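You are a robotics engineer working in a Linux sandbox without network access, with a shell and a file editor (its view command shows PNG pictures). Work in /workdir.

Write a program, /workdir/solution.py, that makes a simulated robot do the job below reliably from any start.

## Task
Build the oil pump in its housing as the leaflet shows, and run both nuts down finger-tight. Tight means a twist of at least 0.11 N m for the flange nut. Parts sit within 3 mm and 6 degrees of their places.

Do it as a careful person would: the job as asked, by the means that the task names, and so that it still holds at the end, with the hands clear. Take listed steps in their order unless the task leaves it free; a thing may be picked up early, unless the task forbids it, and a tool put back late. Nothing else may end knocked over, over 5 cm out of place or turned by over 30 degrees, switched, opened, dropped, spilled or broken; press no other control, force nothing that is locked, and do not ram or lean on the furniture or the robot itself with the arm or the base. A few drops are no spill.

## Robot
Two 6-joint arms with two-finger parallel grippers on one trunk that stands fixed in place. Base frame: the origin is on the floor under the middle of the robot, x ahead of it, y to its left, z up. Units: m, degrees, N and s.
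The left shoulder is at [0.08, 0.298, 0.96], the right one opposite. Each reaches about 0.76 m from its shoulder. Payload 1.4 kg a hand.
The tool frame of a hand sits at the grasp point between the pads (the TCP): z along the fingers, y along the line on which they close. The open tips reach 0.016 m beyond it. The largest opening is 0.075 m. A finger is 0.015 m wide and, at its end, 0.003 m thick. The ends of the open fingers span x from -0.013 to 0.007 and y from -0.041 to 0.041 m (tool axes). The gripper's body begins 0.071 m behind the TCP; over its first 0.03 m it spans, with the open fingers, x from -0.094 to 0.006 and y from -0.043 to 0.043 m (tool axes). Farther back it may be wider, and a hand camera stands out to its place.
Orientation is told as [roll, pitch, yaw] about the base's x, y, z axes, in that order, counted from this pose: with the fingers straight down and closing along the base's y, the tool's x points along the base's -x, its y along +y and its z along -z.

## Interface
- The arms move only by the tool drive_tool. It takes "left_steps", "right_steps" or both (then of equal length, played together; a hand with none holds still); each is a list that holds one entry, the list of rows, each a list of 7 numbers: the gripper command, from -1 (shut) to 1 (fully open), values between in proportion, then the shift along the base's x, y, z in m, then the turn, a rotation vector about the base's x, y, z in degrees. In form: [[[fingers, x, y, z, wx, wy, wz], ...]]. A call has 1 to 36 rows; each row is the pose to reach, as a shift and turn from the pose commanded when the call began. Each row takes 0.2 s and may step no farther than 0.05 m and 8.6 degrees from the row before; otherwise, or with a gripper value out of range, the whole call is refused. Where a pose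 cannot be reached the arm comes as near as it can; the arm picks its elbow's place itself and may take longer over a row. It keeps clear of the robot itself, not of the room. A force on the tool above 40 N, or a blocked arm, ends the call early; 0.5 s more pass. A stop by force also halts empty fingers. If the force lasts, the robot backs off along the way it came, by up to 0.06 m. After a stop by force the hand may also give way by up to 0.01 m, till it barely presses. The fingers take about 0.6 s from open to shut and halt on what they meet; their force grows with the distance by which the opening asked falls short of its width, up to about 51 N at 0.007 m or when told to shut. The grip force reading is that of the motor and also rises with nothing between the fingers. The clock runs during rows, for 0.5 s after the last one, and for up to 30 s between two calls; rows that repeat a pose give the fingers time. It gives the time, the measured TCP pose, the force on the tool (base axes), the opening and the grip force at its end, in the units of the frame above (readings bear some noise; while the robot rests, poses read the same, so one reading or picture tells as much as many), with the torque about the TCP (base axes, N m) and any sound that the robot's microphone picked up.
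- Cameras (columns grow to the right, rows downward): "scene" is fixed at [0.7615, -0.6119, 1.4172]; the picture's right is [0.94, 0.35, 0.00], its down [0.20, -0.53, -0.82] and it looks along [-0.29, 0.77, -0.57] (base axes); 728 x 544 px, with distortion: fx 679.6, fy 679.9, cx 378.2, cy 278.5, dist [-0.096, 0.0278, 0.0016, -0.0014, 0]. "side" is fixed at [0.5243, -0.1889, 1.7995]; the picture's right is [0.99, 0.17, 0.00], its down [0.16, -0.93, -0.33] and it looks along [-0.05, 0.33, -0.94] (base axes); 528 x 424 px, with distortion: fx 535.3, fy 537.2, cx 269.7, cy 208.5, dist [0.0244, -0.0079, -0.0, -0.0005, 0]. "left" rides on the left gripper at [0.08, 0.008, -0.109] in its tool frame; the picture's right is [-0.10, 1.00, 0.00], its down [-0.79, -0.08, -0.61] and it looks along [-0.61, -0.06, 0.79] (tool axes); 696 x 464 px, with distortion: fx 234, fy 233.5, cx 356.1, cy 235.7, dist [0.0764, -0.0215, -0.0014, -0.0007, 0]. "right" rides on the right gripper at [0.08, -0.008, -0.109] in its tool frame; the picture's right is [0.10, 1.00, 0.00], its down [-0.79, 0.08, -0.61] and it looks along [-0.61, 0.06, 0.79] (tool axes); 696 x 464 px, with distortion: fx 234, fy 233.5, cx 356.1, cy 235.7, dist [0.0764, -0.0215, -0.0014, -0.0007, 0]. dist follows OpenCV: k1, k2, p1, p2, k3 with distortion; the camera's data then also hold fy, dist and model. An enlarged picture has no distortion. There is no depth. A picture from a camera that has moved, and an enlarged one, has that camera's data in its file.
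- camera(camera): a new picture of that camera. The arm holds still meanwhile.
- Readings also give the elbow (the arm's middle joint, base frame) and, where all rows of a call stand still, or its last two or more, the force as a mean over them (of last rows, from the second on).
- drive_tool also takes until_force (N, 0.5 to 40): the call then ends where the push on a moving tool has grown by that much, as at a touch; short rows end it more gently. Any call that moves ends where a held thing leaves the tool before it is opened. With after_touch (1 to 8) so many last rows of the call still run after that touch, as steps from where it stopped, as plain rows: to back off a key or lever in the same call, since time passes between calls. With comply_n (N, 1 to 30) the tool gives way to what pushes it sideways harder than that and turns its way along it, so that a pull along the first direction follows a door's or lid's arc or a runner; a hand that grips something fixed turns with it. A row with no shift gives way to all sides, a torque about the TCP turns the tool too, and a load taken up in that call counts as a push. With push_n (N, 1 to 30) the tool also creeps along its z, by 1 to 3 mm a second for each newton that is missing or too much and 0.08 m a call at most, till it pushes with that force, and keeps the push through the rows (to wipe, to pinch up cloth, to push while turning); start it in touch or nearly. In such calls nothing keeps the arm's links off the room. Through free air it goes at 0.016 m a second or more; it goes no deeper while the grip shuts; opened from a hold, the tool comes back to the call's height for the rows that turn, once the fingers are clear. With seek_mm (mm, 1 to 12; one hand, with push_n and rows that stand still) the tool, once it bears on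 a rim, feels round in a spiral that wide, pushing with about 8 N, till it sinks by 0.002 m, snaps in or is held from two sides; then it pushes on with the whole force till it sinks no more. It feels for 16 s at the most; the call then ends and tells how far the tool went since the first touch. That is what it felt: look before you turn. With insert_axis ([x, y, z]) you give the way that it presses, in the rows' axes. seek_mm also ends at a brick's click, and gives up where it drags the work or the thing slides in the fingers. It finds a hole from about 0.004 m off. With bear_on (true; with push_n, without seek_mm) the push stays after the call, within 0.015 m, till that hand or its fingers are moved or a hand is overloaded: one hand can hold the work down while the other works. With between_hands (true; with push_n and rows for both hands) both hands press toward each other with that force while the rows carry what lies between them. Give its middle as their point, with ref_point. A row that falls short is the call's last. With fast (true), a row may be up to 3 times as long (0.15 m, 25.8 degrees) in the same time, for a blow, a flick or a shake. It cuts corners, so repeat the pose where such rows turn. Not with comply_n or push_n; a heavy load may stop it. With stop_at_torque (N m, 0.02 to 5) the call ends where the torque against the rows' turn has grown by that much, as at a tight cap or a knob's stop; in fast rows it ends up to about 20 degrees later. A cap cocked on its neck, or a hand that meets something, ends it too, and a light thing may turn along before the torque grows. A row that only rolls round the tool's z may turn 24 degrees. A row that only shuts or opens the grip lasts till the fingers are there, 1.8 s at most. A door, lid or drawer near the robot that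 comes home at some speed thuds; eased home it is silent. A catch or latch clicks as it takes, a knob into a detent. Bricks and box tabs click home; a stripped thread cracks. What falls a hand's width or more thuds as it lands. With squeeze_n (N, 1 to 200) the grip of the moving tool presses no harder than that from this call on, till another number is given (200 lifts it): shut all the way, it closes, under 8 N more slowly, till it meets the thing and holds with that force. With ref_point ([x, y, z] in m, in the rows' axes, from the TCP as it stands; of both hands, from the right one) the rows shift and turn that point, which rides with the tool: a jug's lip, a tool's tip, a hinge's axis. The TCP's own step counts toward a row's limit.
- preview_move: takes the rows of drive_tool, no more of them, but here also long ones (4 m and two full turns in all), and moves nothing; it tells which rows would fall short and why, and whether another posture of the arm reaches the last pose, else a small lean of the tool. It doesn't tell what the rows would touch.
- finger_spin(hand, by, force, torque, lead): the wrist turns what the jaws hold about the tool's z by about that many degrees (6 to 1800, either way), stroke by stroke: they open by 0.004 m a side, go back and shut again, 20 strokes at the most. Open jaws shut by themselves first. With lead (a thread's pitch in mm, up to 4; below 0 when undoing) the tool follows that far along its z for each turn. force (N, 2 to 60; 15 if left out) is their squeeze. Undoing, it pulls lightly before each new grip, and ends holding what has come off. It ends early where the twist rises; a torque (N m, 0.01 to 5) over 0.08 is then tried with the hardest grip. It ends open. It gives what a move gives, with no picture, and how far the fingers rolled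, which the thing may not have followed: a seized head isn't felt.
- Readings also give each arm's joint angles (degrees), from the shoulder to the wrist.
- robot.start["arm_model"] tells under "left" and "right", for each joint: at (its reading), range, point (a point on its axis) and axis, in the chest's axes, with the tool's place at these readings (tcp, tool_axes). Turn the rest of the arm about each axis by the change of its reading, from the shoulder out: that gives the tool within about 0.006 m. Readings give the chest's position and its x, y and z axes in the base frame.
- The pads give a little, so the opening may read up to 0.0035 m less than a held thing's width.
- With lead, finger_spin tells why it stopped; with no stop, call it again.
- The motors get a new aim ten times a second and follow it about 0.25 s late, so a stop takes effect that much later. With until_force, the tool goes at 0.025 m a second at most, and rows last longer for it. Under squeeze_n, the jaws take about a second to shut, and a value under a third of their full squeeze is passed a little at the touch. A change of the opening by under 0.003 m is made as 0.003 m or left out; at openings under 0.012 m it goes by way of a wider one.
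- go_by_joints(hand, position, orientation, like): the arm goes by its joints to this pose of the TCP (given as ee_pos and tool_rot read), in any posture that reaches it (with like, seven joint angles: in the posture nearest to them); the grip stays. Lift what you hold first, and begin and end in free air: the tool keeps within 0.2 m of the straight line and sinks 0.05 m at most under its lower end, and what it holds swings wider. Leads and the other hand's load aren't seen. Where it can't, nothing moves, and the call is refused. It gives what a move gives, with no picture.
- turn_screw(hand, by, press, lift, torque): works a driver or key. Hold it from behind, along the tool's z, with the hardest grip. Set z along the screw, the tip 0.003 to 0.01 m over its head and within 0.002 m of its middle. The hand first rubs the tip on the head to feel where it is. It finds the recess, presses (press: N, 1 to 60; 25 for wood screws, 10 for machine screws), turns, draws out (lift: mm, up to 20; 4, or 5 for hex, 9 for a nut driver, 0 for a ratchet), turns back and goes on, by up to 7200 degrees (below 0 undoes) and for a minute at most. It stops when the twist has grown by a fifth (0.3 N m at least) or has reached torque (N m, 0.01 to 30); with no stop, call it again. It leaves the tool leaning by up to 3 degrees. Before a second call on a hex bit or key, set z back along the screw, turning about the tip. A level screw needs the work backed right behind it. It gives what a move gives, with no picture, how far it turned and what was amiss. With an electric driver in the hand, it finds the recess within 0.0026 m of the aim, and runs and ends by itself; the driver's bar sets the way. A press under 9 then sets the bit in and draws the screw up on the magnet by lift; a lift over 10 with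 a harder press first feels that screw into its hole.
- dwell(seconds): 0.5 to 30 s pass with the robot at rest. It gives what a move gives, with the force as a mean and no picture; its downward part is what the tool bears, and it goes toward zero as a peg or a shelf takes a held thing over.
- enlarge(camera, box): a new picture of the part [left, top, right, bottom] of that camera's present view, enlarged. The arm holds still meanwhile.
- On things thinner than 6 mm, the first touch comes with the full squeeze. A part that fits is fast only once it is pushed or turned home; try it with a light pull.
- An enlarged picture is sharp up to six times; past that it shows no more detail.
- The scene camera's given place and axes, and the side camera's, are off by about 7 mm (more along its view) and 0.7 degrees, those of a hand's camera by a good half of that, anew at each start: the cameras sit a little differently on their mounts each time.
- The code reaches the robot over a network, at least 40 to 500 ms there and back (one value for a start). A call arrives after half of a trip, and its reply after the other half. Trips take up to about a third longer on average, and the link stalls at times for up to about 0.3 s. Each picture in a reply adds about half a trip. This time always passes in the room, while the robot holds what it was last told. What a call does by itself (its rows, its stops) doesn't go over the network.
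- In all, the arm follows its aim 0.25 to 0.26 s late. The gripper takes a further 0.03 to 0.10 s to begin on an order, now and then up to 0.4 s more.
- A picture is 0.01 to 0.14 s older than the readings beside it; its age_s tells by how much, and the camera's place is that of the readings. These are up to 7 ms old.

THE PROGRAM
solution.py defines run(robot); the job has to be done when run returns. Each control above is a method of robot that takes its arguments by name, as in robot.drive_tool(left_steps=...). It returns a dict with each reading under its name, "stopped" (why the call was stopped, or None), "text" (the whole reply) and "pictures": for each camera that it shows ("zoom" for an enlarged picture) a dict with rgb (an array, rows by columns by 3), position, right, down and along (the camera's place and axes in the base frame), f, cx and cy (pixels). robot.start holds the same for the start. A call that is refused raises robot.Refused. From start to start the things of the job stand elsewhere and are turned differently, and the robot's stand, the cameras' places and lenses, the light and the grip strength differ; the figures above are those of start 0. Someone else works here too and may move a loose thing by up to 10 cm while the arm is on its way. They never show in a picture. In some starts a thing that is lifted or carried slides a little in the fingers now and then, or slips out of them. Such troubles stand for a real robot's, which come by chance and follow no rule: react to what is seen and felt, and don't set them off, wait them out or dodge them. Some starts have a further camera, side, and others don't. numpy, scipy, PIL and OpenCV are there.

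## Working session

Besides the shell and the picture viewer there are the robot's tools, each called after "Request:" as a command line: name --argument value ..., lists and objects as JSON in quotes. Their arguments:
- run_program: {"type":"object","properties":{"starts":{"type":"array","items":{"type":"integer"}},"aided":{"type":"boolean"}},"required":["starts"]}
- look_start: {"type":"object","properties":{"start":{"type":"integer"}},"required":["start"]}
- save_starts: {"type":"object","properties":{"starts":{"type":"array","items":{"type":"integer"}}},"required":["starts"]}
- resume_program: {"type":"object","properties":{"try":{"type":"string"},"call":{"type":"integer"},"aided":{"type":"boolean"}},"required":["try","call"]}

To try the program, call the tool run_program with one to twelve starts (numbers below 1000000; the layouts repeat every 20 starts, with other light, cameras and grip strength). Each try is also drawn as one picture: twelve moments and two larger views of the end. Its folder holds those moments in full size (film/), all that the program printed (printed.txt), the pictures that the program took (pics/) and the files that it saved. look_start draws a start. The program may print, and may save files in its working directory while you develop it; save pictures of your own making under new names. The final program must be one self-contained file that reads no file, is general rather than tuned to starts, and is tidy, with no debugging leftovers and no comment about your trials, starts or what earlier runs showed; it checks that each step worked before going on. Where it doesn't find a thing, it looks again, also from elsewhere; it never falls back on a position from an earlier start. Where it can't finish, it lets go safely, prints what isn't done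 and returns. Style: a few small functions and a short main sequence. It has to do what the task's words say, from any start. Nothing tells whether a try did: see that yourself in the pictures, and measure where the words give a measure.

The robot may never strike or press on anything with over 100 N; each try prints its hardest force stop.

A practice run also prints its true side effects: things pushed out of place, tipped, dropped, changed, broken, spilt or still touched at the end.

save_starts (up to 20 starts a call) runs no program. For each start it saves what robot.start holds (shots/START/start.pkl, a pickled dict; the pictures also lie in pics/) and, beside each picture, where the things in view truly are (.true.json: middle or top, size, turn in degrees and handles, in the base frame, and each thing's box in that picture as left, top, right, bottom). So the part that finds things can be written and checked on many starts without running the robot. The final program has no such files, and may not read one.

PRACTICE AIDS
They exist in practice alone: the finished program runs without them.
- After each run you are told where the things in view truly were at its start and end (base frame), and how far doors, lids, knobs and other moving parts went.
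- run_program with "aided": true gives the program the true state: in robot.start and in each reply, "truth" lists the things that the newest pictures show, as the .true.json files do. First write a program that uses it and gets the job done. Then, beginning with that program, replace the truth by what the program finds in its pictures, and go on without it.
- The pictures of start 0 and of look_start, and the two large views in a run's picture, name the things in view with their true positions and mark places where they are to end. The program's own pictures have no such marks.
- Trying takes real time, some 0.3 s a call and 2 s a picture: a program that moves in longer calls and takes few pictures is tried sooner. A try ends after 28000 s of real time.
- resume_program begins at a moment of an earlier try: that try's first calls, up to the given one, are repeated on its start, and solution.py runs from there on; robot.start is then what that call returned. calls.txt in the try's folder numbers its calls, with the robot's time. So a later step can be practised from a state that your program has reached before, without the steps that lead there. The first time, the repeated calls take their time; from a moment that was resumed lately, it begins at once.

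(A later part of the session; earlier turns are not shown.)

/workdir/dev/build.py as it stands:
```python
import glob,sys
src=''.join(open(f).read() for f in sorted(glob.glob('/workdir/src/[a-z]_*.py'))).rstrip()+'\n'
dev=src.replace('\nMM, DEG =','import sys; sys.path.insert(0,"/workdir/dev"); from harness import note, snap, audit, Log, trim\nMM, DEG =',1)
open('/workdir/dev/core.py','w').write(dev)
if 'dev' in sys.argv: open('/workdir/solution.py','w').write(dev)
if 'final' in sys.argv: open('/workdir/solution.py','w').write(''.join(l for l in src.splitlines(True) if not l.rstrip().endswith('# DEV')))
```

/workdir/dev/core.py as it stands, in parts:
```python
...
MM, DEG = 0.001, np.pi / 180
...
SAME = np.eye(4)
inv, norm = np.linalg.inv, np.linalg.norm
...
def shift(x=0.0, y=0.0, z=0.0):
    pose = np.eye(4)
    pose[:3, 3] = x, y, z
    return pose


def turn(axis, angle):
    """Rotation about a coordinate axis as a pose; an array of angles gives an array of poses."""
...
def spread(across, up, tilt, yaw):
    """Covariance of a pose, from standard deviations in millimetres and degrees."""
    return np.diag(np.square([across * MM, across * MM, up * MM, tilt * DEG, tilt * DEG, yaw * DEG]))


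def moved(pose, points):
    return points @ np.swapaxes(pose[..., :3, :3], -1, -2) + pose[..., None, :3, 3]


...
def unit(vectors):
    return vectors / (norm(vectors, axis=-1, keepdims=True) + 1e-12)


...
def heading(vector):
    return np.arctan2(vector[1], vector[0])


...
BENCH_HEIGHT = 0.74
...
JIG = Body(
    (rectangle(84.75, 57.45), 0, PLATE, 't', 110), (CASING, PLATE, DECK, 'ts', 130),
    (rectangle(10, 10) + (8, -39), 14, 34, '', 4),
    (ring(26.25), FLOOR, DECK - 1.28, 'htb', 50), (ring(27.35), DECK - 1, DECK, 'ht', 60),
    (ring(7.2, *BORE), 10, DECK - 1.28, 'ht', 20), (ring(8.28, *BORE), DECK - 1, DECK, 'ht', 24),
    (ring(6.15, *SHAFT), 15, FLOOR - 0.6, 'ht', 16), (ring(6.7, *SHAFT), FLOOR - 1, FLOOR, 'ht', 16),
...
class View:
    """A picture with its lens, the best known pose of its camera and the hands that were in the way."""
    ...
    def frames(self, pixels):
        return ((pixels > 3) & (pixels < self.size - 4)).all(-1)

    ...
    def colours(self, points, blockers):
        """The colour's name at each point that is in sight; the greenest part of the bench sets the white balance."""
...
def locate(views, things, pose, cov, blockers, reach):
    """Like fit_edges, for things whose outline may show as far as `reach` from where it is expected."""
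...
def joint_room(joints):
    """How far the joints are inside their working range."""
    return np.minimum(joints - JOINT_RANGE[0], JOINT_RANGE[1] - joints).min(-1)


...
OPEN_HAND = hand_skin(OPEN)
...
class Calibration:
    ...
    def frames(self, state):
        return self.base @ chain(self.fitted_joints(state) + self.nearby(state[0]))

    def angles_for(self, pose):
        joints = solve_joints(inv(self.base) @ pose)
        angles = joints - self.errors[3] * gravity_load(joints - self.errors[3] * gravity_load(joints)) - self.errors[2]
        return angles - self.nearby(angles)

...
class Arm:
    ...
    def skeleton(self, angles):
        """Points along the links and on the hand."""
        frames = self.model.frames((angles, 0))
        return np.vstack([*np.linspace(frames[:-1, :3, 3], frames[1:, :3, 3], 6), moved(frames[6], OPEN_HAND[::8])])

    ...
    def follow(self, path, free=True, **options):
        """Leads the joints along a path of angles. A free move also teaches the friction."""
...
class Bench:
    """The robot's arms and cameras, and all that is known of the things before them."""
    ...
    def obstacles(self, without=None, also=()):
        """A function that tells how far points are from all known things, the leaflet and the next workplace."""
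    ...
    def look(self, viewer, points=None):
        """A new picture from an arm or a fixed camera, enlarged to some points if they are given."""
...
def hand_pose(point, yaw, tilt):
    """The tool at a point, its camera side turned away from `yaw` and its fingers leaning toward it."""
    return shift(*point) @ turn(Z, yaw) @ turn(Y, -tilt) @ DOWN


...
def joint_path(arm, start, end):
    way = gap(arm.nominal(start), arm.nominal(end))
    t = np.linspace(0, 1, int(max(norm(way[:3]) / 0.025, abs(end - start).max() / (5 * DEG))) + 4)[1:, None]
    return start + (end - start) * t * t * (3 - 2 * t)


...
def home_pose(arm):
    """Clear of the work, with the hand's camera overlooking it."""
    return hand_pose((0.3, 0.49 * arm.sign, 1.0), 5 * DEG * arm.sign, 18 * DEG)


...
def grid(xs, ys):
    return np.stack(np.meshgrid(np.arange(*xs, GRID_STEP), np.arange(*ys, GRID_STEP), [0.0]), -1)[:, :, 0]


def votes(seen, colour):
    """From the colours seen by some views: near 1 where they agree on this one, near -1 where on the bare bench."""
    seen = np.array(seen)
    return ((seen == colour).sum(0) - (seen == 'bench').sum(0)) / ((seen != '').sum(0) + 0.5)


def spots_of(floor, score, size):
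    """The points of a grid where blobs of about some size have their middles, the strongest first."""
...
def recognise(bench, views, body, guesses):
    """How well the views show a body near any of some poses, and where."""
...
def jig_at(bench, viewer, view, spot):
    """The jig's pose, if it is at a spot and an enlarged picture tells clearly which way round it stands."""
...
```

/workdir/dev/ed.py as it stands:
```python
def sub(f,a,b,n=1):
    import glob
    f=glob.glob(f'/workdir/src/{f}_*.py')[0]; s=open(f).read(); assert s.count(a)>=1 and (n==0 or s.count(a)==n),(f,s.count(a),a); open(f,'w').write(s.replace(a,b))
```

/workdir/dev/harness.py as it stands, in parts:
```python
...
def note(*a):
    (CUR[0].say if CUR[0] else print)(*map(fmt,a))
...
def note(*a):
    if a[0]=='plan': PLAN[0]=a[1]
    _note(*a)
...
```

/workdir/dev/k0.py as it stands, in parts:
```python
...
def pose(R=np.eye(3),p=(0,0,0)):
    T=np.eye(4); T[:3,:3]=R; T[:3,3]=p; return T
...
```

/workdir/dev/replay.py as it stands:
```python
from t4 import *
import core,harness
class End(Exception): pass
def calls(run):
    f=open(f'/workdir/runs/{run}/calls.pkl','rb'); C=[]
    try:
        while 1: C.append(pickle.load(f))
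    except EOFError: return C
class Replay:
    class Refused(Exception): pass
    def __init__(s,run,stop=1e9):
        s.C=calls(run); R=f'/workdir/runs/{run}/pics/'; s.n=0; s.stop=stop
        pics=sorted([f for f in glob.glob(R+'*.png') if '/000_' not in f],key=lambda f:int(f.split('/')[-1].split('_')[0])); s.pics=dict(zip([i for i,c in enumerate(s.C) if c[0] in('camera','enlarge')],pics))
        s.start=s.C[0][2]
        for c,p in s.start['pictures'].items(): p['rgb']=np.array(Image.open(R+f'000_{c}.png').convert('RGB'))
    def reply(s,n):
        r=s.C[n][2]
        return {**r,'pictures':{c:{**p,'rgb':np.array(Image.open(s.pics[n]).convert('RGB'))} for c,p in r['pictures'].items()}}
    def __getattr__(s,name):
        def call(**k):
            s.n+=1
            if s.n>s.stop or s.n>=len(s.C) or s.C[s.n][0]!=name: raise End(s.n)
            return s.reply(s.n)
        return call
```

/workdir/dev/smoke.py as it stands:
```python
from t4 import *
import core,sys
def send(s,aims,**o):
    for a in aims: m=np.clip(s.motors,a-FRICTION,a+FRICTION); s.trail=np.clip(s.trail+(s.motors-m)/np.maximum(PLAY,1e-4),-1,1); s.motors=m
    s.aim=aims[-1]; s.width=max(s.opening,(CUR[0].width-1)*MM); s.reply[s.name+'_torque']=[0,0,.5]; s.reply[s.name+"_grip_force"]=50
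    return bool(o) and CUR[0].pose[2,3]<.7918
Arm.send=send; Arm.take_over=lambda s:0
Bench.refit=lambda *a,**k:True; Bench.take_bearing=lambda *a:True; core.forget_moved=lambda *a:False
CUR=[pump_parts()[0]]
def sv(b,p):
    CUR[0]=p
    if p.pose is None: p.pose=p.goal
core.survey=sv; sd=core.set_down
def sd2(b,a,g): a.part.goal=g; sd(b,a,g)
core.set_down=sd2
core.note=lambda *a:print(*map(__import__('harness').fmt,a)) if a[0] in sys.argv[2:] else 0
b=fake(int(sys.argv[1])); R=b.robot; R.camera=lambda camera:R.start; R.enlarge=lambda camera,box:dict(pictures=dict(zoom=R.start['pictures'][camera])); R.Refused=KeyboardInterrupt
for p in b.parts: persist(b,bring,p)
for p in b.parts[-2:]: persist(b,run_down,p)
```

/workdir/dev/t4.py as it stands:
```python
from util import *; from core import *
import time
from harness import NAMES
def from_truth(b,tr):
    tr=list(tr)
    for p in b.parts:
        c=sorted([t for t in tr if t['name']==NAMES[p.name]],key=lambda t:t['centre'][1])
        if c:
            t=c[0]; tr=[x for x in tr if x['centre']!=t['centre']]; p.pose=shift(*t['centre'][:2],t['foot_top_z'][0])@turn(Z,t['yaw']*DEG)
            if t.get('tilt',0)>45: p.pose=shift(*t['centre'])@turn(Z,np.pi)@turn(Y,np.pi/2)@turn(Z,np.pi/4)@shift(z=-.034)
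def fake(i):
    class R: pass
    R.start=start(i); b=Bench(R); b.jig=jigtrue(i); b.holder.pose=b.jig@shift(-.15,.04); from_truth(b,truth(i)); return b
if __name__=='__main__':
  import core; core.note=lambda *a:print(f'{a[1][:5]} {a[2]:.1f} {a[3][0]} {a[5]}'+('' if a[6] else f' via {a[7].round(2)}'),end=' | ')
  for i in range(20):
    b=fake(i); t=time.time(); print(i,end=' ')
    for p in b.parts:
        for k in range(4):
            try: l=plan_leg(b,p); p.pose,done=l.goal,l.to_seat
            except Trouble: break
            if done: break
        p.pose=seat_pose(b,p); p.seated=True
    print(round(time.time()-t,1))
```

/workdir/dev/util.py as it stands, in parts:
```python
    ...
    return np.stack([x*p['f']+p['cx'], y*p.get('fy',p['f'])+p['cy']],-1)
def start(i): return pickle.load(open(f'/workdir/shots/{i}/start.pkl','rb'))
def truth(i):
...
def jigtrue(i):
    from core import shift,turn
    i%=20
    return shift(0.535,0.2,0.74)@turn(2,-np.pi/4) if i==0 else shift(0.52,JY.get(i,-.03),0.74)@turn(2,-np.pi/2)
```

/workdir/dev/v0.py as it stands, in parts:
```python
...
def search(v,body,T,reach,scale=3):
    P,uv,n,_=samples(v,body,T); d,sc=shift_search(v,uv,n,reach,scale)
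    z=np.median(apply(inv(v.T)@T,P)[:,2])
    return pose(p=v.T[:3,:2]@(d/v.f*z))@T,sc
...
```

View /workdir/view/flip614.png

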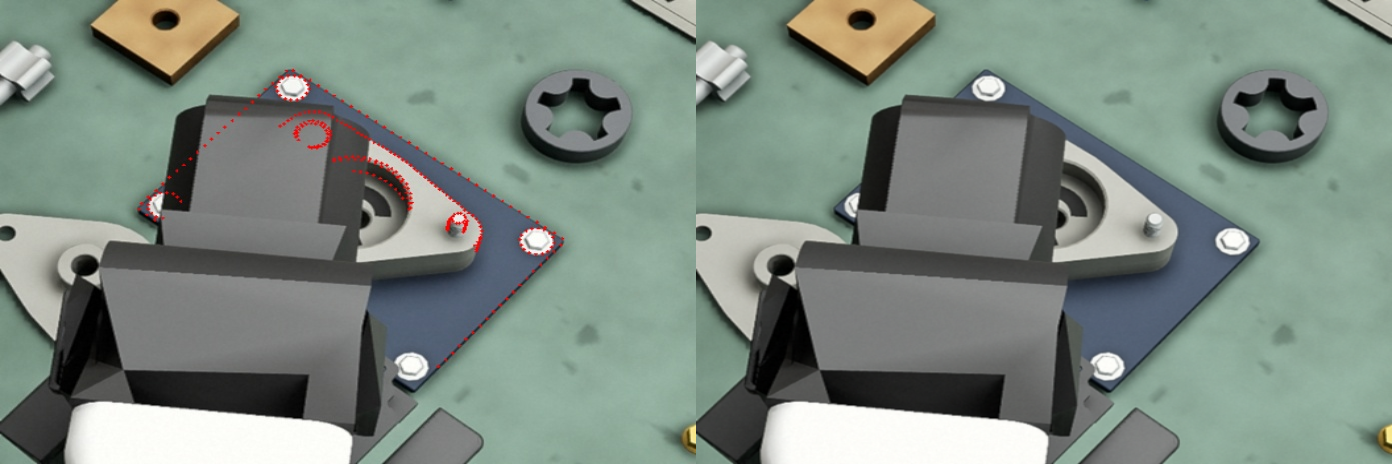

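```bash
cd /workdir/dev; cat > /tmp/e.py <<'E'
from ed import sub
sub('g','''    ways = [recognise(bench, [close], JIG, [rough @ turn(Z, yaw)]) for yaw in (0, np.pi)]
    (worse, _), (better, pose) = sorted(ways, key=lambda way: way[0])
    if better > max(0.7, worse + 0.07):
        return shift(*pose[:2, 3], BENCH_HEIGHT) @ turn(Z, heading(pose[:, X]))
    return None
''','''    ways = shift(*rough[:2, 3], BENCH_HEIGHT) @ turn(Z, heading(rough[:, X]) + np.array([0, np.pi]))
    scores = [locate([close], [(JIG, SAME)], way, spread(20, 20, 2, 4), (), 0.01).quality for way in ways]
    note('ways', scores)  # DEV
    return ways[np.argmax(scores)] if max(scores) > max(0.72, min(scores) + 0.08) else None
''')
sub('g','''    """Finds the housing by its navy plate, with the arms drawn aside if they hide it."""
    floor = grid((0.2, 0.9), (-0.6, 0.6)) + (0, 0, BENCH_HEIGHT)
    for viewers in bench.cameras, bench.cameras + bench.arms:
        for viewer in viewers:
            view = bench.look(viewer)
            for spot in spots_of(floor, votes([view.colours(floor, ())], 'navy'), 0.045)[:3]:
                bench.jig = jig_at(bench, viewer, view, spot)
                if bench.jig is not None:
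                    return True
        for arm in bench.arms:
            arm.follow(joint_path(arm, arm.angles, arm.model.angles_for(home_pose(arm))))
''','''    """Draws the arms out of the cameras' way and finds the housing by its navy plate."""
    for arm in bench.arms:
        arm.follow(joint_path(arm, arm.angles, arm.model.angles_for(home_pose(arm))))
    floor = grid((0.2, 0.9), (-0.6, 0.6)) + (0, 0, BENCH_HEIGHT)
    for viewer in bench.cameras + bench.arms:
        view = bench.look(viewer)
        for spot in spots_of(floor, votes([view.colours(floor, ())], 'navy'), 0.045)[:3]:
            bench.jig = jig_at(bench, viewer, view, spot)
            if bench.jig is not None:
                return True
''')
E
PYTHONPATH=.:$PYTHONPATH python /tmp/e.py; python build.py dev; cat > /tmp/flip.py <<'E'
from replay import *
import sys,os
L=[]
core.note=lambda *a:L.append(np.round(a[1],2).tolist()) if a[0]=='ways' else 0; core.snap=lambda *a:0
for d in sorted(glob.glob('/workdir/runs/027_*')+glob.glob('/workdir/runs/030_*')):
    run=os.path.basename(d)
    try: R=Replay(run)
    except Exception as e: print(run,'no pics'); continue
    b=Bench(R)
    zs=[i for i,c in enumerate(R.C) if i>25 and c[0]=='enlarge' and c[1]['camera'] in('side','scene')]
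    ws=[i for i,c in enumerate(R.C) if i>25 and c[0]=='camera' and c[1]['camera'] in('side','scene')]
    k=[i for i,j in zip(zs,zs[1:]) if j==i+1 and R.C[i][1]['camera']=='side' and R.C[j][1]['camera']=='scene'][0]
    zs=[k,k+1]; ws=[i for i in ws if i>k][:2]
    floor = grid((0.2, 0.9), (-0.6, 0.6)) + (0, 0, BENCH_HEIGHT); out=[]; L.clear()
    for z,w in zip(zs,ws):
        v=View(list(R.reply(w)['pictures'].values())[0]); b.look=lambda *a:View(R.reply(z)['pictures']['zoom'])
        spot=spots_of(floor, votes([v.colours(floor, ())], 'navy'), 0.045)[0]
        p=jig_at(b,None,v,spot); out.append(None if p is None else round(heading(p[:,0])/DEG))
    print(run,out,L)
lo=[]
for i in sorted(int(x) for x in os.listdir('/workdir/shots') if x.isdigit()):
    b=fake(i); ob=b.obstacles()
    for a in b.arms:
        P=a.model.frames((np.vstack([a.angles,joint_path(a,a.angles,a.model.angles_for(home_pose(a)))]),0))[6]; pts=moved(P,OPEN_HAND)
        lo.append((pts[...,2].min(),ob(pts,0.2).min()))
print(np.min(lo,0))
E
time PYTHONPATH=.:$PYTHONPATH python /tmp/flip.py
```

```text
027_start502 [-89, -90] [[0.84, 0.71], [0.89, 0.7]]
027_start504 [-90, -91] [[0.78, 0.58], [0.94, 0.71]]
027_start515 [-90, -90] [[0.77, 0.62], [0.93, 0.73]]
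027_start525 [-90, None] [[0.77, 0.61], [0.02, 0.02]]
027_start527 [None, None] [[0.0, 0.0], [0.0, 0.0]]
027_start528 [-90, -90] [[0.87, 0.72], [0.89, 0.69]]
027_start530 [-90, None] [[0.81, 0.61], [0.0, 0.0]]
027_start531 [-90, None] [[0.85, 0.71], [0.05, 0.08]]
027_start532 [-90, -90] [[0.85, 0.72], [0.89, 0.65]]
027_start534 [-90, -90] [[0.91, 0.72], [0.88, 0.68]]
027_start538 [-90, -90] [[0.83, 0.69], [0.89, 0.7]]
027_start539 [-90, -89] [[0.82, 0.63], [0.92, 0.75]]
030_start614 [-90, -90] [[0.83, 0.69], [0.9, 0.66]]
030_start620 [-45, -45] [[0.85, 0.7], [0.94, 0.72]]
030_start622 [-90, -90] [[0.82, 0.68], [0.94, 0.7]]
030_start624 [-90, -90] [[0.82, 0.68], [0.9, 0.66]]
030_start625 [-90, None] [[0.81, 0.6], [0.04, 0.05]]
030_start627 [-91, -90] [[0.85, 0.69], [0.88, 0.7]]
030_start628 [-90, -90] [[0.86, 0.71], [0.89, 0.69]]
030_start630 [-90, None] [[0.82, 0.63], [0.0, 0.0]]
030_start634 [-90, None] [[0.81, 0.68], [0.05, 0.07]]
030_start635 [None, -90] [[0.04, 0.04], [0.94, 0.78]]
030_start636 [-90, -91] [[0.78, 0.6], [0.91, 0.65]]
030_start638 [-90, -90] [[0.8, 0.63], [0.9, 0.72]]
[0.96 0.16]
real	0m30.109s
user	0m29.785s
sys	0m0.416s
```

```bash
cd /workdir/dev; for r in 027_start527 030_start630 030_start635; do grep -E "bearing s" ../runs/$r/log.txt | head -3 | cut -c1-90; done; python - <<'E'
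from replay import *
R=Replay('030_start630')
for i in range(36,46): print(i,R.C[i][0],R.C[i][1].get('camera'),R.pics.get(i,'').split('/')[-1])
print([f.split('/')[-1] for f in sorted(glob.glob('/workdir/runs/030_start630/pics/0[01]*.png'))])
E
```

```text
[36 72] bearing side 0.7869 [ 1.3  -1.36 -6.4  -0.24 -0.15 -0.39]
[37 72] bearing scene 0.9038 [ 0.55 -3.74 -9.55 -0.48 -0.29 -0.35]
[37 81] bearing side 0.8149 [-1.34  1.42  5.16  0.   -0.68  0.08]
[38 81] bearing scene 0.7661 [-5.68  7.45  0.17  0.34 -0.36 -0.04]
[37 75] bearing side 0.0 [ 0.  0.  0. -0.  0. -0.]
[38 75] bearing scene 0.9361 [ 2.03 12.94  3.6   0.48 -0.    0.18]
[171 260] bearing side 0.0 [ 0.  0.  0. -0.  0. -0.]
36 drive_tool None 
37 enlarge side 050_zoom.png
38 enlarge scene 051_zoom.png
39 camera left 052_left.png
40 camera right 053_right.png
41 camera side 054_side.png
42 camera scene 055_scene.png
43 enlarge left 056_zoom.png
44 enlarge scene 057_zoom.png
45 enlarge right 058_zoom.png
['000_left.png', '000_right.png', '000_scene.png', '000_side.png', '001_side.png', '002_zoom.png', '014_zoom.png', '015_left.png', '018_left.png']
```

```bash
cd /workdir/dev; python - <<'E'
from replay import *
import cv2
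ims=[]
for run,ns in (('030_start630',(38,42)),('030_start635',(37,)),('027_start527',(40,))):
    R=Replay(run)
    for n in ns: print(run,n,R.C[n][:2]); ims.append(cv2.resize(cv2.imread(R.pics[n]),(560,420)))
cv2.imwrite('/workdir/view/zeros.png',np.vstack([np.hstack(ims[:2]),np.hstack(ims[2:])]))
E
grep -c "bearing side 0.0 " ../runs/0{24,26,27,30}_*/log.txt | grep -v ":0"
```

```text
030_start630 38 ('enlarge', {'camera': 'scene', 'box': [355, 260, 521, 412]})
030_start630 42 ('camera', {'camera': 'scene'})
030_start635 37 ('enlarge', {'camera': 'side', 'box': [158, 206, 302, 325]})
027_start527 40 ('camera', {'camera': 'side'})
../runs/030_start635/log.txt:10
```

View /workdir/view/zeros.png

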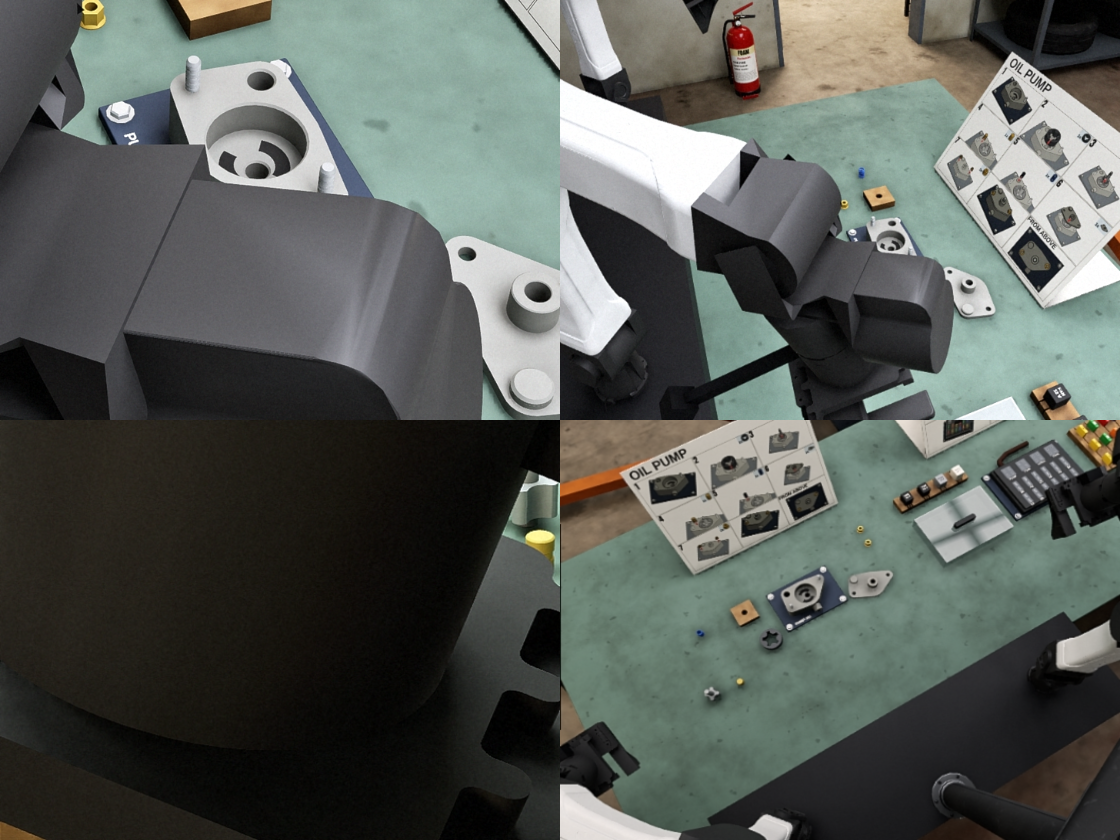

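```bash
cd /workdir/dev; cat > /tmp/park.py <<'E'
from replay import *
import os,re
seen={}
for f in sorted(glob.glob('/workdir/runs/*/calls.pkl')):
    n=int(re.search(r'start(\d+)',f).group(1))
    try:
        c=pickle.load(open(f,'rb'))
        if c[0]=='start' and c[2]['time']==0: seen[n]=c[2]
    except Exception: pass
for i in os.listdir('/workdir/shots'):
    if i.isdigit(): seen[int(i)]=start(int(i))
print(len(seen),sum('side' not in s['pictures'] for s in seen.values()))
P=np.array([s['pictures']['scene']['position'] for s in seen.values()]); print(P.min(0),P.max(0))
parks=[None,(0.3,0.49,1.0),(0.27,0.3,0.95),(0.25,0.2,0.95),(0.2,0.55,0.95),(0.4,0.6,0.95)]
res=[]
for n,s in seen.items():
    class R: pass
    for p in s['pictures'].values(): p.setdefault('rgb',np.zeros((4,4,3),np.uint8))
    R.start=s; b=Bench(R); pts=moved(jigtrue(n%20),JIG.skin[::12]); eye=np.array(s['pictures']['scene']['position']); row=[]
    for k in parks:
        sk=np.vstack([a.skeleton(a.angles if k is None else a.model.angles_for(hand_pose((k[0],k[1]*a.sign,k[2]),5*DEG*a.sign,18*DEG))) for a in b.arms])
        d=norm(np.cross(unit(pts-eye)[:,None],sk-eye),axis=-1).min(1); row.append((d<0.045).mean()>0.05)
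    res.append(row)
res=np.array(res); print('blocked',res.mean(0)); print('with home',(res&res[:,1:2]).mean(0)); print('with start+home',(res&res[:,1:2]&res[:,:1]).mean(0))
print([joint_room(a.model.angles_for(hand_pose((k[0],k[1]*a.sign,k[2]),5*DEG*a.sign,18*DEG)))/DEG for a in b.arms[:1] for k in parks[1:]])
E
PYTHONPATH=.:$PYTHONPATH python /tmp/park.py
```

```text
108 5
[ 0.04 -0.89  1.1 ] [1.2  0.96 1.89]
blocked [0.14 0.25 0.16 0.07 0.02 0.17]
with home [0.1  0.25 0.13 0.04 0.02 0.17]
with start+home [0.1  0.1  0.05 0.02 0.   0.05]
[np.float64(18.375583863070812), np.float64(28.984304843313964), np.float64(26.672797177638117), np.float64(24.382233667695978), np.float64(17.668661689839283)]
```

```bash
cd /workdir/dev; cat > /tmp/e.py <<'E'
from ed import sub
sub('g','''    close = bench.look(viewer, moved(rough, JIG.skin * 1.3))
''','''    close = bench.look(viewer, moved(rough, JIG.skin * 1.3))
    close.hands = []  # what is hidden has to count against both ways alike
''')
sub('g','''    for arm in bench.arms:
        arm.follow(joint_path(arm, arm.angles, arm.model.angles_for(home_pose(arm))))
    floor = grid((0.2, 0.9), (-0.6, 0.6)) + (0, 0, BENCH_HEIGHT)
    for viewer in bench.cameras + bench.arms:
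        view = bench.look(viewer)
        for spot in spots_of(floor, votes([view.colours(floor, ())], 'navy'), 0.045)[:3]:
            bench.jig = jig_at(bench, viewer, view, spot)
            if bench.jig is not None:
                return True
''','''    floor = grid((0.2, 0.9), (-0.6, 0.6)) + (0, 0, BENCH_HEIGHT)
    for x, y, viewers in (0.21, 0.55, bench.cameras), (0.27, 0.22, bench.cameras + bench.arms):
        for arm in bench.arms:
            parked = hand_pose((x, y * arm.sign, 0.96), 0, 18 * DEG)
            arm.follow(joint_path(arm, arm.angles, arm.model.angles_for(parked)))
        for viewer in viewers:
            view = bench.look(viewer)
            for spot in spots_of(floor, votes([view.colours(floor, ())], 'navy'), 0.045)[:3]:
                bench.jig = jig_at(bench, viewer, view, spot)
                if bench.jig is not None:
                    return True
''')
E
PYTHONPATH=.:$PYTHONPATH python /tmp/e.py; python build.py dev; sed -i 's/^parks=.*/parks=[None,(0.3,0.49,1.0),(0.21,0.55,0.96),(0.27,0.22,0.96),(0.32,0.22,0.96),(0.32,0.25,0.92)]/' /tmp/park.py; cat >> /tmp/park.py <<'E'
print('home blocked',[n for n,r in zip(seen,res) if r[1]]); print('park blocked',[(n,r[3:].tolist()) for n,r in zip(seen,res) if r[2]])
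print('noside',[n for n,s in seen.items() if 'side' not in s['pictures']])
for x in (0.21,0.27,0.32): print(x, moved(hand_pose((x,0.22,0.96),0,18*DEG),OPEN_HAND)[:,0].min())
print(np.min([s[a+'_ee_pos'] for s in seen.values() for a in ('left',)],0),np.max([s[a+'_ee_pos'] for s in seen.values() for a in ('left',)],0))
E
PYTHONPATH=.:$PYTHONPATH python /tmp/park.py; cat mode.off
```

```text
108 5
[ 0.04 -0.89  1.1 ] [1.2  0.96 1.89]
blocked [0.14 0.25 0.03 0.14 0.39 0.43]
with home [0.1  0.25 0.03 0.08 0.16 0.22]
with start+home [0.1  0.1  0.   0.04 0.07 0.1 ]
[np.float64(18.375583863070812), np.float64(22.590976262308892), np.float64(26.150364201742008), np.float64(28.904936373656625), np.float64(38.7596798916257)]
home blocked [9, 23, 26, 25, 38, 47, 114, 118, 306, 313, 405, 408, 410, 411, 414, 418, 432, 501, 509, 525, 530, 531, 532, 625, 630, 634, 12]
park blocked [(9, [False, True, True]), (411, [False, False, True]), (414, [True, True, True])]
noside [304, 315, 322, 336, 408]
0.21 0.06906381107031115
0.27 0.12906381107031117
0.32 0.17906381107031116
[0.2  0.04 0.98] [0.36 0.52 1.03]
{"noside":0.3,"drops":{"plunger":2,"spring":2},"p":1}
```

```bash
cd /workdir/dev; cat > /tmp/e.py <<'E'
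from ed import sub
sub('g','''    for x, y, viewers in (0.21, 0.55, bench.cameras), (0.27, 0.22, bench.cameras + bench.arms):
        for arm in bench.arms:
            parked = hand_pose((x, y * arm.sign, 0.96), 0, 18 * DEG)
''','''    for back, viewers in (None, bench.cameras), (0.09, bench.cameras), (0, bench.arms):
        for arm in () if back is None else bench.arms:
            parked = shift(-back, 0.7 * back * arm.sign, -0.5 * back) @ home_pose(arm)
''')
sub('g','''"""Draws the arms out of the cameras' way and finds the housing by its navy plate."""''','''"""Finds the housing by its navy plate, with the arms drawn aside if they hide it."""''')
E
PYTHONPATH=.:$PYTHONPATH python /tmp/e.py; python build.py dev; python smoke.py 14 plan TROUBLE | tail -9
```

```text
plan inner rotor 17.1968 left 132 -42 False [0.32 0.1  0.74]
plan inner rotor 0.9988 right 126 30 True [ 0.52 -0.03  0.76]
plan plunger 2.3159 left 144 36 True [0.54 0.01 0.78]
plan spring 6.5175 left 228 45 True [0.54 0.01 0.78]
plan cover 9.6496 right 48 30 True [ 0.52 -0.03  0.79]
plan cover 4.3899 left 288 24 False [0.36 0.   0.74]
plan cover 1.5999 right 96 30 True [ 0.52 -0.03  0.79]
plan first nut 2.382 right 90 30 True [ 0.54 -0.08  0.8 ]
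plan second nut 2.7579 right 30 30 True [0.5  0.02 0.8 ]
```

Request:
run_program --starts '[614]'

```text
start 614: the program ran to its end; ended at 1677 s after 961 calls; force stops 0; side effects: none; picture: runs/031_start614/film.png
truly, at the start (base frame, m): outer rotor middle [0.642, -0.073, 0.75], turned -111.0 degrees; inner rotor middle [0.474, 0.153, 0.753], turned -89.0 degrees; relief plunger middle [0.564, 0.196, 0.75], turned -156.0 degrees; relief spring middle [0.671, 0.027, 0.751], turned 116.0 degrees; pump cover middle [0.416, 0.043, 0.752], turned 76.0 degrees; flange nut middle [0.526, -0.233, 0.745], turned 8.0 degrees; flange nut middle [0.405, -0.3, 0.745], turned -98.0 degrees
truly, at the end (base frame, m): inner rotor middle [0.52, -0.034, 0.79], turned 0.0 degrees; pump cover middle [0.52, -0.03, 0.796], turned -90.0 degrees; flange nut middle [0.503, 0.017, 0.796], turned 54.0 degrees; flange nut middle [0.537, -0.077, 0.796], turned -80.0 degrees; panel cover middle [0.49, -0.47, 0.768], turned -90.0 degrees; pump relay middle [0.63, -0.496, 0.764], turned -90.0 degrees; fan relay middle [0.63, -0.444, 0.764], turned -90.0 degrees; horn relay middle [0.63, -0.548, 0.764], turned -90.0 degrees; fan relay middle [0.63, -0.392, 0.764], turned -90.0 degrees
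The pump is built and both nuts are tight.
```

```bash
cd /workdir/dev; for r in 027_start534 030_start634 031_start614; do grep -E "ways" ../runs/$r/log.txt; grep -E -m1 -A28 "plan inner" ../runs/$r/log.txt | grep -E "plan|shut|refit|set down" | cut -c1-130; done; echo '{"noside":1}' > mode.json
```

```text
[207 347] plan inner rotor 24.9005 left 120 -42 True [ 0.53 -0.02  0.76]
[207 347] plan inner rotor 17.4678 left 132 -42 False [0.32 0.1  0.74]
[213 360] refit inner rotor [0.83] [-1.48  0.17  1.2   0.13 -0.    0.05]
[217 368] refit inner rotor [0.78] [ 0.64  0.5  -0.05 -0.15  0.15  0.16]
[220 373] shut 0.0109 [ 0.5  -0.15  1.54 -0.21  0.15 -0.06]
[224 385] refit inner rotor [0.77] [-0.27  0.1   0.3  -0.2   0.28  0.65]
[138 228] plan inner rotor 26.5075 right 138 -42 True [ 0.52 -0.03  0.76]
[138 228] plan inner rotor 17.4356 left 132 -42 False [0.32 0.1  0.74]
[143 241] refit inner rotor [0.88] [-1.61  0.1   1.12  0.17  0.28 -0.34]
[145 245] refit inner rotor [0.77] [ 0.84  0.48 -0.24  0.03  0.13  0.21]
[147 248] shut 0.0108 [0.36 0.23 1.5  0.17 0.1  0.22]
[151 261] refit inner rotor [0.78] [-0.31  0.17  0.55 -0.05  0.33  0.02]
[157 271] set down [-1.25  2.72 -2.04  0.74 -0.32 -0.26]
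[2 0] ways [0.4199346405228758, 0.46229508196721314]
[3 0] ways [0.2631578947368421, 0.21797004991680533]
[5 0] ways [0.910472972972973, 0.676320272572402]
[178 252] plan inner rotor 26.9288 left 120 -42 True [ 0.52 -0.05  0.76]
[178 252] plan inner rotor 17.4287 left 132 -42 False [0.32 0.08 0.74]
[184 264] refit inner rotor [0.81] [-1.9   0.44  1.04  0.43  0.32 -0.54]
[189 272] refit inner rotor [0.82] [-0.19 -1.35 -0.27 -0.08  0.26  0.  ]
[192 276] shut 0.0108 [ 0.5  -0.56  1.17  0.26  0.01  0.22]
[196 288] refit inner rotor [0.8] [-0.48  0.54  0.59 -0.1   0.22  0.28]
```

Request:
run_program --starts '[411,414,531,532,625,630,634,509,418,9]'

```text
start 411: the program ran to its end; ended at 1415 s after 694 calls; force stops 0; side effects: none; picture: runs/032_start411/film.png
truly, at the start (base frame, m): outer rotor middle [0.387, 0.219, 0.75], turned -143.0 degrees; inner rotor middle [0.536, 0.272, 0.774], turned 134.0 degrees; relief plunger middle [0.483, 0.341, 0.75], turned -141.0 degrees; relief spring middle [0.403, -0.076, 0.751], turned 120.0 degrees; pump cover middle [0.625, 0.007, 0.752], turned -88.0 degrees; flange nut middle [0.303, -0.189, 0.745], turned -73.0 degrees; flange nut middle [0.504, 0.157, 0.745], turned -178.0 degrees; panel cover middle [0.49, -0.42, 0.768], turned -90.0 degrees; fan relay middle [0.63, -0.394, 0.764], turned -90.0 degrees; pump relay middle [0.63, -0.446, 0.764], turned -90.0 degrees; fan relay middle [0.63, -0.342, 0.764], turned -90.0 degrees; horn relay middle [0.63, -0.498, 0.764], turned -90.0 degrees
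truly, at the end (base frame, m): outer rotor middle [0.52, 0.02, 0.774], turned -165.0 degrees; inner rotor middle [0.52, 0.016, 0.79], turned 90.0 degrees; relief plunger middle [0.54, 0.06, 0.76], turned -173.0 degrees; relief spring middle [0.539, 0.06, 0.781], turned 148.0 degrees; pump cover middle [0.519, 0.02, 0.796], turned -90.0 degrees; flange nut middle [0.537, -0.027, 0.796], turned -27.0 degrees; flange nut middle [0.503, 0.067, 0.796], turned 156.0 degrees; panel cover middle [0.49, -0.42, 0.768], turned -90.0 degrees; horn relay middle [0.63, -0.498, 0.764], turned -90.0 degrees; pump relay middle [0.63, -0.446, 0.764], turned -90.0 degrees; fan relay middle [0.63, -0.394, 0.764], turned -90.0 degrees; fan relay middle [0.63, -0.342, 0.764], turned -90.0 degrees
(practice: side camera hidden)
The pump is built and both nuts are tight.

start 414: the program ran to its end; ended at 1767 s after 876 calls; force stops 0; side effects: none; picture: runs/032_start414/film.png
truly, at the start (base frame, m): outer rotor middle [0.642, -0.073, 0.75], turned -111.0 degrees; inner rotor middle [0.474, 0.153, 0.753], turned -89.0 degrees; relief plunger middle [0.564, 0.196, 0.75], turned -156.0 degrees; relief spring middle [0.671, 0.027, 0.751], turned 116.0 degrees; pump cover middle [0.416, 0.043, 0.752], turned 76.0 degrees; flange nut middle [0.526, -0.233, 0.745], turned 8.0 degrees; flange nut middle [0.405, -0.3, 0.745], turned -98.0 degrees
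truly, at the end (base frame, m): outer rotor middle [0.52, -0.03, 0.774], turned -92.0 degrees; inner rotor middle [0.52, -0.034, 0.79], turned 0.0 degrees; relief plunger middle [0.54, 0.01, 0.76], turned 169.0 degrees; relief spring middle [0.54, 0.01, 0.781], turned 80.0 degrees; pump cover middle [0.52, -0.031, 0.796], turned -90.0 degrees; flange nut middle [0.503, 0.017, 0.796], turned 59.0 degrees; flange nut middle [0.537, -0.077, 0.796], turned -79.0 degrees; panel cover middle [0.49, -0.47, 0.768], turned -90.0 degrees; pump relay middle [0.63, -0.496, 0.764], turned -90.0 degrees; horn relay middle [0.63, -0.548, 0.764], turned -90.0 degrees; fan relay middle [0.63, -0.444, 0.764], turned -90.0 degrees; fan relay middle [0.63, -0.392, 0.764], turned -90.0 degrees
(practice: side camera hidden)
Setback: something has been moved
The pump is built and both nuts are tight.

start 531: the program ran to its end; ended at 1571 s after 837 calls; force stops 0; side effects: none; picture: runs/032_start531/film.png
truly, at the start (base frame, m): outer rotor middle [0.387, 0.219, 0.75], turned -143.0 degrees; inner rotor middle [0.536, 0.272, 0.774], turned 134.0 degrees; relief plunger middle [0.483, 0.341, 0.75], turned -141.0 degrees; relief spring middle [0.403, -0.076, 0.751], turned 120.0 degrees; pump cover middle [0.625, 0.007, 0.752], turned -88.0 degrees; flange nut middle [0.303, -0.189, 0.745], turned -73.0 degrees; flange nut middle [0.504, 0.157, 0.745], turned -178.0 degrees; panel cover middle [0.49, -0.42, 0.768], turned -90.0 degrees; fan relay middle [0.63, -0.394, 0.764], turned -90.0 degrees; pump relay middle [0.63, -0.446, 0.764], turned -90.0 degrees; fan relay middle [0.63, -0.342, 0.764], turned -90.0 degrees; horn relay middle [0.63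, -0.498, 0.764], turned -90.0 degrees
truly, at the end (base frame, m): outer rotor middle [0.52, 0.02, 0.774], turned -162.0 degrees; inner rotor middle [0.52, 0.016, 0.79], turned 89.0 degrees; relief plunger middle [0.54, 0.06, 0.76], turned -178.0 degrees; relief spring middle [0.54, 0.06, 0.781], turned 146.0 degrees; pump cover middle [0.519, 0.019, 0.796], turned -90.0 degrees; flange nut middle [0.537, -0.027, 0.796], turned -37.0 degrees; flange nut middle [0.503, 0.067, 0.796], turned 157.0 degrees; panel cover middle [0.49, -0.42, 0.768], turned -90.0 degrees; horn relay middle [0.63, -0.498, 0.764], turned -90.0 degrees; pump relay middle [0.63, -0.446, 0.764], turned -90.0 degrees; fan relay middle [0.63, -0.394, 0.764], turned -90.0 degrees; fan relay middle [0.63, -0.342, 0.764], turned -90.0 degrees
(practice: side camera hidden)
Setback: stopped in row 11 (left hand): the held thing left the tool; the commanded pose is now the measured one
The pump is built and both nuts are tight.

start 532: the program ran to its end; ended at 1885 s after 1012 calls; force stops 0; side effects: none; picture: runs/032_start532/film.png
truly, at the start (base frame, m): outer rotor middle [0.395, 0.156, 0.75], turned -50.0 degrees; inner rotor middle [0.288, 0.146, 0.774], turned 50.0 degrees; relief plunger middle [0.52, 0.31, 0.75], turned -32.0 degrees; relief spring middle [0.633, 0.197, 0.751], turned -94.0 degrees; pump cover middle [0.616, 0.005, 0.752], turned -84.0 degrees; flange nut middle [0.372, 0.085, 0.745], turned 59.0 degrees; flange nut middle [0.435, -0.007, 0.745], turned -46.0 degrees; panel cover middle [0.49, -0.37, 0.768], turned -90.0 degrees; pump relay middle [0.63, -0.396, 0.764], turned -90.0 degrees; horn relay middle [0.63, -0.448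, 0.764], turned -90.0 degrees; fan relay middle [0.63, -0.344, 0.764], turned -90.0 degrees; fan relay middle [0.63, -0.292, 0.764], turned -90.0 degrees
truly, at the end (base frame, m): outer rotor middle [0.52, 0.069, 0.774], turned -18.0 degrees; inner rotor middle [0.52, 0.066, 0.79], turned 91.0 degrees; relief plunger middle [0.54, 0.11, 0.76], turned -57.0 degrees; relief spring middle [0.54, 0.11, 0.781], turned -104.0 degrees; pump cover middle [0.52, 0.069, 0.796], turned -90.0 degrees; flange nut middle [0.503, 0.117, 0.796], turned 52.0 degrees; flange nut middle [0.537, 0.023, 0.796], turned -68.0 degrees; panel cover middle [0.49, -0.37, 0.768], turned -90.0 degrees; horn relay middle [0.63, -0.448, 0.764], turned -90.0 degrees; pump relay middle [0.63, -0.396, 0.764], turned -90.0 degrees; fan relay middle [0.63, -0.344, 0.764], turned -90.0 degrees
(practice: side camera hidden)
Setback: something has been moved
The pump is built and both nuts are tight.

start 625: the program ran to its end; ended at 1810 s after 818 calls; force stops 0; side effects: none; picture: runs/032_start625/film.png
truly, at the start (base frame, m): outer rotor middle [0.326, -0.222, 0.75], turned -73.0 degrees; inner rotor middle [0.508, -0.147, 0.774], turned 68.0 degrees; relief plunger middle [0.32, 0.2, 0.75], turned 140.0 degrees; relief spring middle [0.337, 0.16, 0.751], turned -63.0 degrees; pump cover middle [0.595, -0.183, 0.752], turned -96.0 degrees; flange nut middle [0.476, -0.224, 0.745], turned -100.0 degrees; flange nut middle [0.427, -0.206, 0.745], turned -17.0 degrees; panel cover middle [0.49, -0.47, 0.768], turned -90.0 degrees
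truly, at the end (base frame, m): outer rotor middle [0.52, -0.031, 0.774], turned -20.0 degrees; inner rotor middle [0.52, -0.034, 0.79], turned 87.0 degrees; relief plunger middle [0.54, 0.01, 0.76], turned 125.0 degrees; relief spring middle [0.54, 0.01, 0.781], turned -65.0 degrees; pump cover middle [0.52, -0.031, 0.796], turned -90.0 degrees; flange nut middle [0.503, 0.017, 0.796], turned -59.0 degrees; flange nut middle [0.537, -0.077, 0.796], turned -14.0 degrees; panel cover middle [0.49, -0.47, 0.768], turned -90.0 degrees; pump relay middle [0.63, -0.496, 0.764], turned -90.0 degrees; fan relay middle [0.63, -0.444, 0.764], turned -90.0 degrees; horn relay middle [0.63, -0.548, 0.764], turned -90.0 degrees; fan relay middle [0.63, -0.392, 0.764], turned -90.0 degrees
(practice: side camera hidden)
Setback: something has been moved
The pump is built and both nuts are tight.

start 630: the program ran to its end; ended at 1561 s after 745 calls; force stops 0; side effects: none; picture: runs/032_start630/film.png
truly, at the start (base frame, m): outer rotor middle [0.425, 0.131, 0.75], turned 42.0 degrees; inner rotor middle [0.349, -0.191, 0.774], turned -150.0 degrees; relief plunger middle [0.432, -0.232, 0.75], turned 155.0 degrees; relief spring middle [0.555, 0.11, 0.751], turned -142.0 degrees; pump cover middle [0.618, -0.259, 0.752], turned 84.0 degrees; flange nut middle [0.485, 0.031, 0.745], turned -112.0 degrees; flange nut middle [0.385, -0.298, 0.745], turned 1.0 degrees; panel cover middle [0.49, -0.57, 0.768], turned -90.0 degrees
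truly, at the end (base frame, m): outer rotor middle [0.52, -0.13, 0.774], turned -18.0 degrees; inner rotor middle [0.52, -0.134, 0.79], turned -180.0 degrees; relief plunger middle [0.54, -0.09, 0.76], turned 177.0 degrees; relief spring middle [0.54, -0.09, 0.781], turned -155.0 degrees; pump cover middle [0.519, -0.13, 0.796], turned -90.0 degrees; flange nut middle [0.503, -0.083, 0.796], turned -150.0 degrees; flange nut middle [0.537, -0.177, 0.796], turned 15.0 degrees; panel cover middle [0.49, -0.57, 0.768], turned -90.0 degrees; fan relay middle [0.63, -0.492, 0.764], turned -90.0 degrees; fan relay middle [0.63, -0.544, 0.764], turned -90.0 degrees; pump relay middle [0.63, -0.596, 0.764], turned -90.0 degrees; horn relay middle [0.63, -0.648, 0.764], turned -90.0 degrees
(practice: side camera hidden)
Setback: the spring is not where it was
The pump is built and both nuts are tight.

start 634: the program ran to its end; ended at 879 s after 479 calls; force stops 0; side effects: none; picture: runs/032_start634/film.png
truly, at the start (base frame, m): outer rotor middle [0.642, -0.073, 0.75], turned -111.0 degrees; inner rotor middle [0.474, 0.153, 0.753], turned -89.0 degrees; relief plunger middle [0.564, 0.196, 0.75], turned -156.0 degrees; relief spring middle [0.671, 0.027, 0.751], turned 116.0 degrees; pump cover middle [0.416, 0.043, 0.752], turned 76.0 degrees; flange nut middle [0.526, -0.233, 0.745], turned 8.0 degrees; flange nut middle [0.405, -0.3, 0.745], turned -98.0 degrees; panel cover middle [0.49, -0.47, 0.768], turned -90.0 degrees
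truly, at the end (base frame, m): outer rotor middle [0.52, -0.03, 0.774], turned -92.0 degrees; inner rotor middle [0.52, -0.034, 0.79], turned -179.0 degrees; relief plunger middle [0.54, 0.01, 0.76], turned 154.0 degrees; relief spring middle [0.671, 0.027, 0.751], turned 116.0 degrees; pump cover middle [0.416, 0.043, 0.752], turned 76.0 degrees; flange nut middle [0.526, -0.233, 0.745], turned 8.0 degrees; flange nut middle [0.405, -0.3, 0.745], turned -98.0 degrees; panel cover middle [0.49, -0.47, 0.768], turned -90.0 degrees; pump relay middle [0.63, -0.496, 0.764], turned -90.0 degrees; horn relay middle [0.63, -0.548, 0.764], turned -90.0 degrees; fan relay middle [0.63, -0.444, 0.764], turned -90.0 degrees; fan relay middle [0.63, -0.392, 0.764], turned -90.0 degrees
(practice: side camera hidden)
Setback: something has been moved
Setback: something has been moved
Setback: something has been moved
Setback: something has been moved
Setback: something has been moved
Setback: something has been moved
Setback: something has been moved
Setback: something has been moved
Setback: something has been moved
Setback: something has been moved
Setback: something has been moved
Setback: something has been moved
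Setback: something has been moved
Not done: fit the spring, fit the cover, fit the first nut, fit the second nut, tighten the first nut, tighten the second nut.

start 509: the program ran to its end; ended at 1319 s after 672 calls; force stops 0; side effects: none; picture: runs/032_start509/film.png
truly, at the start (base frame, m): outer rotor middle [0.376, 0.038, 0.75], turned 9.0 degrees; inner rotor middle [0.351, -0.23, 0.774], turned 80.0 degrees; relief plunger middle [0.456, 0.03, 0.75], turned 48.0 degrees; relief spring middle [0.599, 0.089, 0.751], turned -173.0 degrees; pump cover middle [0.558, -0.301, 0.752], turned 29.0 degrees; flange nut middle [0.411, -0.279, 0.745], turned -135.0 degrees; flange nut middle [0.495, 0.002, 0.745], turned -64.0 degrees
truly, at the end (base frame, m): outer rotor middle [0.52, -0.13, 0.774], turned -19.0 degrees; inner rotor middle [0.52, -0.133, 0.79], turned 90.0 degrees; relief plunger middle [0.54, -0.09, 0.76], turned 38.0 degrees; relief spring middle [0.539, -0.09, 0.781], turned 166.0 degrees; pump cover middle [0.52, -0.129, 0.796], turned -90.0 degrees; flange nut middle [0.537, -0.177, 0.796], turned -164.0 degrees; flange nut middle [0.503, -0.083, 0.796], turned -69.0 degrees; panel cover middle [0.49, -0.57, 0.768], turned -90.0 degrees; fan relay middle [0.63, -0.492, 0.764], turned -90.0 degrees; fan relay middle [0.63, -0.544, 0.764], turned -90.0 degrees; pump relay middle [0.63, -0.596, 0.764], turned -90.0 degrees; horn relay middle [0.63, -0.648, 0.764], turned -90.0 degrees
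(practice: side camera hidden)
The pump is built and both nuts are tight.

start 418: the program ran to its end; ended at 1904 s after 798 calls; force stops 0; side effects: none; picture: runs/032_start418/film.png
truly, at the start (base frame, m): outer rotor middle [0.628, 0.018, 0.75], turned 119.0 degrees; inner rotor middle [0.387, 0.196, 0.774], turned -36.0 degrees; relief plunger middle [0.449, 0.116, 0.75], turned -53.0 degrees; relief spring middle [0.455, -0.005, 0.751], turned 22.0 degrees; pump cover middle [0.46, -0.186, 0.752], turned 106.0 degrees; flange nut middle [0.443, 0.065, 0.745], turned 76.0 degrees; flange nut middle [0.406, 0.096, 0.745], turned 159.0 degrees; panel cover middle [0.49, -0.47, 0.768], turned -90.0 degrees
truly, at the end (base frame, m): outer rotor middle [0.52, -0.03, 0.774], turned 126.0 degrees; inner rotor middle [0.52, -0.034, 0.79], turned -89.0 degrees; relief plunger middle [0.54, 0.01, 0.76], turned -79.0 degrees; relief spring middle [0.54, 0.01, 0.781], turned 63.0 degrees; pump cover middle [0.52, -0.03, 0.796], turned -91.0 degrees; flange nut middle [0.503, 0.017, 0.796], turned 43.0 degrees; flange nut middle [0.537, -0.077, 0.796], turned 109.0 degrees; panel cover middle [0.49, -0.47, 0.768], turned -90.0 degrees; pump relay middle [0.63, -0.496, 0.764], turned -90.0 degrees; fan relay middle [0.63, -0.444, 0.764], turned -90.0 degrees; horn relay middle [0.63, -0.548, 0.764], turned -90.0 degrees; fan relay middle [0.63, -0.392, 0.764], turned -90.0 degrees
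(practice: side camera hidden)
The pump is built and both nuts are tight.

start 9: the program ran to its end; ended at 477 s after 253 calls; force stops 0; side effects: none; picture: runs/032_start9/film.png
truly, at the start (base frame, m): outer rotor middle [0.376, 0.038, 0.75], turned 9.0 degrees; inner rotor middle [0.351, -0.23, 0.774], turned 80.0 degrees; relief plunger middle [0.456, 0.03, 0.75], turned 48.0 degrees; relief spring middle [0.599, 0.089, 0.751], turned -173.0 degrees; pump cover middle [0.558, -0.301, 0.752], turned 29.0 degrees; flange nut middle [0.411, -0.279, 0.745], turned -135.0 degrees; flange nut middle [0.495, 0.002, 0.745], turned -64.0 degrees
truly, at the end (base frame, m): outer rotor middle [0.52, -0.13, 0.774], turned -17.0 degrees; inner rotor middle [0.52, -0.134, 0.79], turned 90.0 degrees; relief plunger middle [0.54, -0.09, 0.76], turned 58.0 degrees; relief spring middle [0.599, 0.089, 0.751], turned -173.0 degrees; pump cover middle [0.558, -0.301, 0.752], turned 29.0 degrees; flange nut middle [0.411, -0.279, 0.745], turned -135.0 degrees; flange nut middle [0.495, 0.002, 0.745], turned -64.0 degrees; panel cover middle [0.49, -0.57, 0.768], turned -90.0 degrees; fan relay middle [0.63, -0.492, 0.764], turned -90.0 degrees; fan relay middle [0.63, -0.544, 0.764], turned -90.0 degrees; pump relay middle [0.63, -0.596, 0.764], turned -90.0 degrees; horn relay middle [0.63, -0.648, 0.764], turned -90.0 degrees
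(practice: side camera hidden)
Setback: the spring cannot be gripped where it is
Setback: the spring cannot be gripped where it is
Setback: the spring cannot be gripped where it is
Setback: the spring cannot be gripped where it is
Setback: the spring cannot be gripped where it is
Setback: the spring cannot be gripped where it is
Setback: the spring cannot be gripped where it is
Setback: the spring cannot be gripped where it is
Setback: the spring cannot be gripped where it is
Setback: the spring cannot be gripped where it is
Not done: fit the spring, fit the cover, fit the first nut, fit the second nut, tighten the first nut, tighten the second nut.
```

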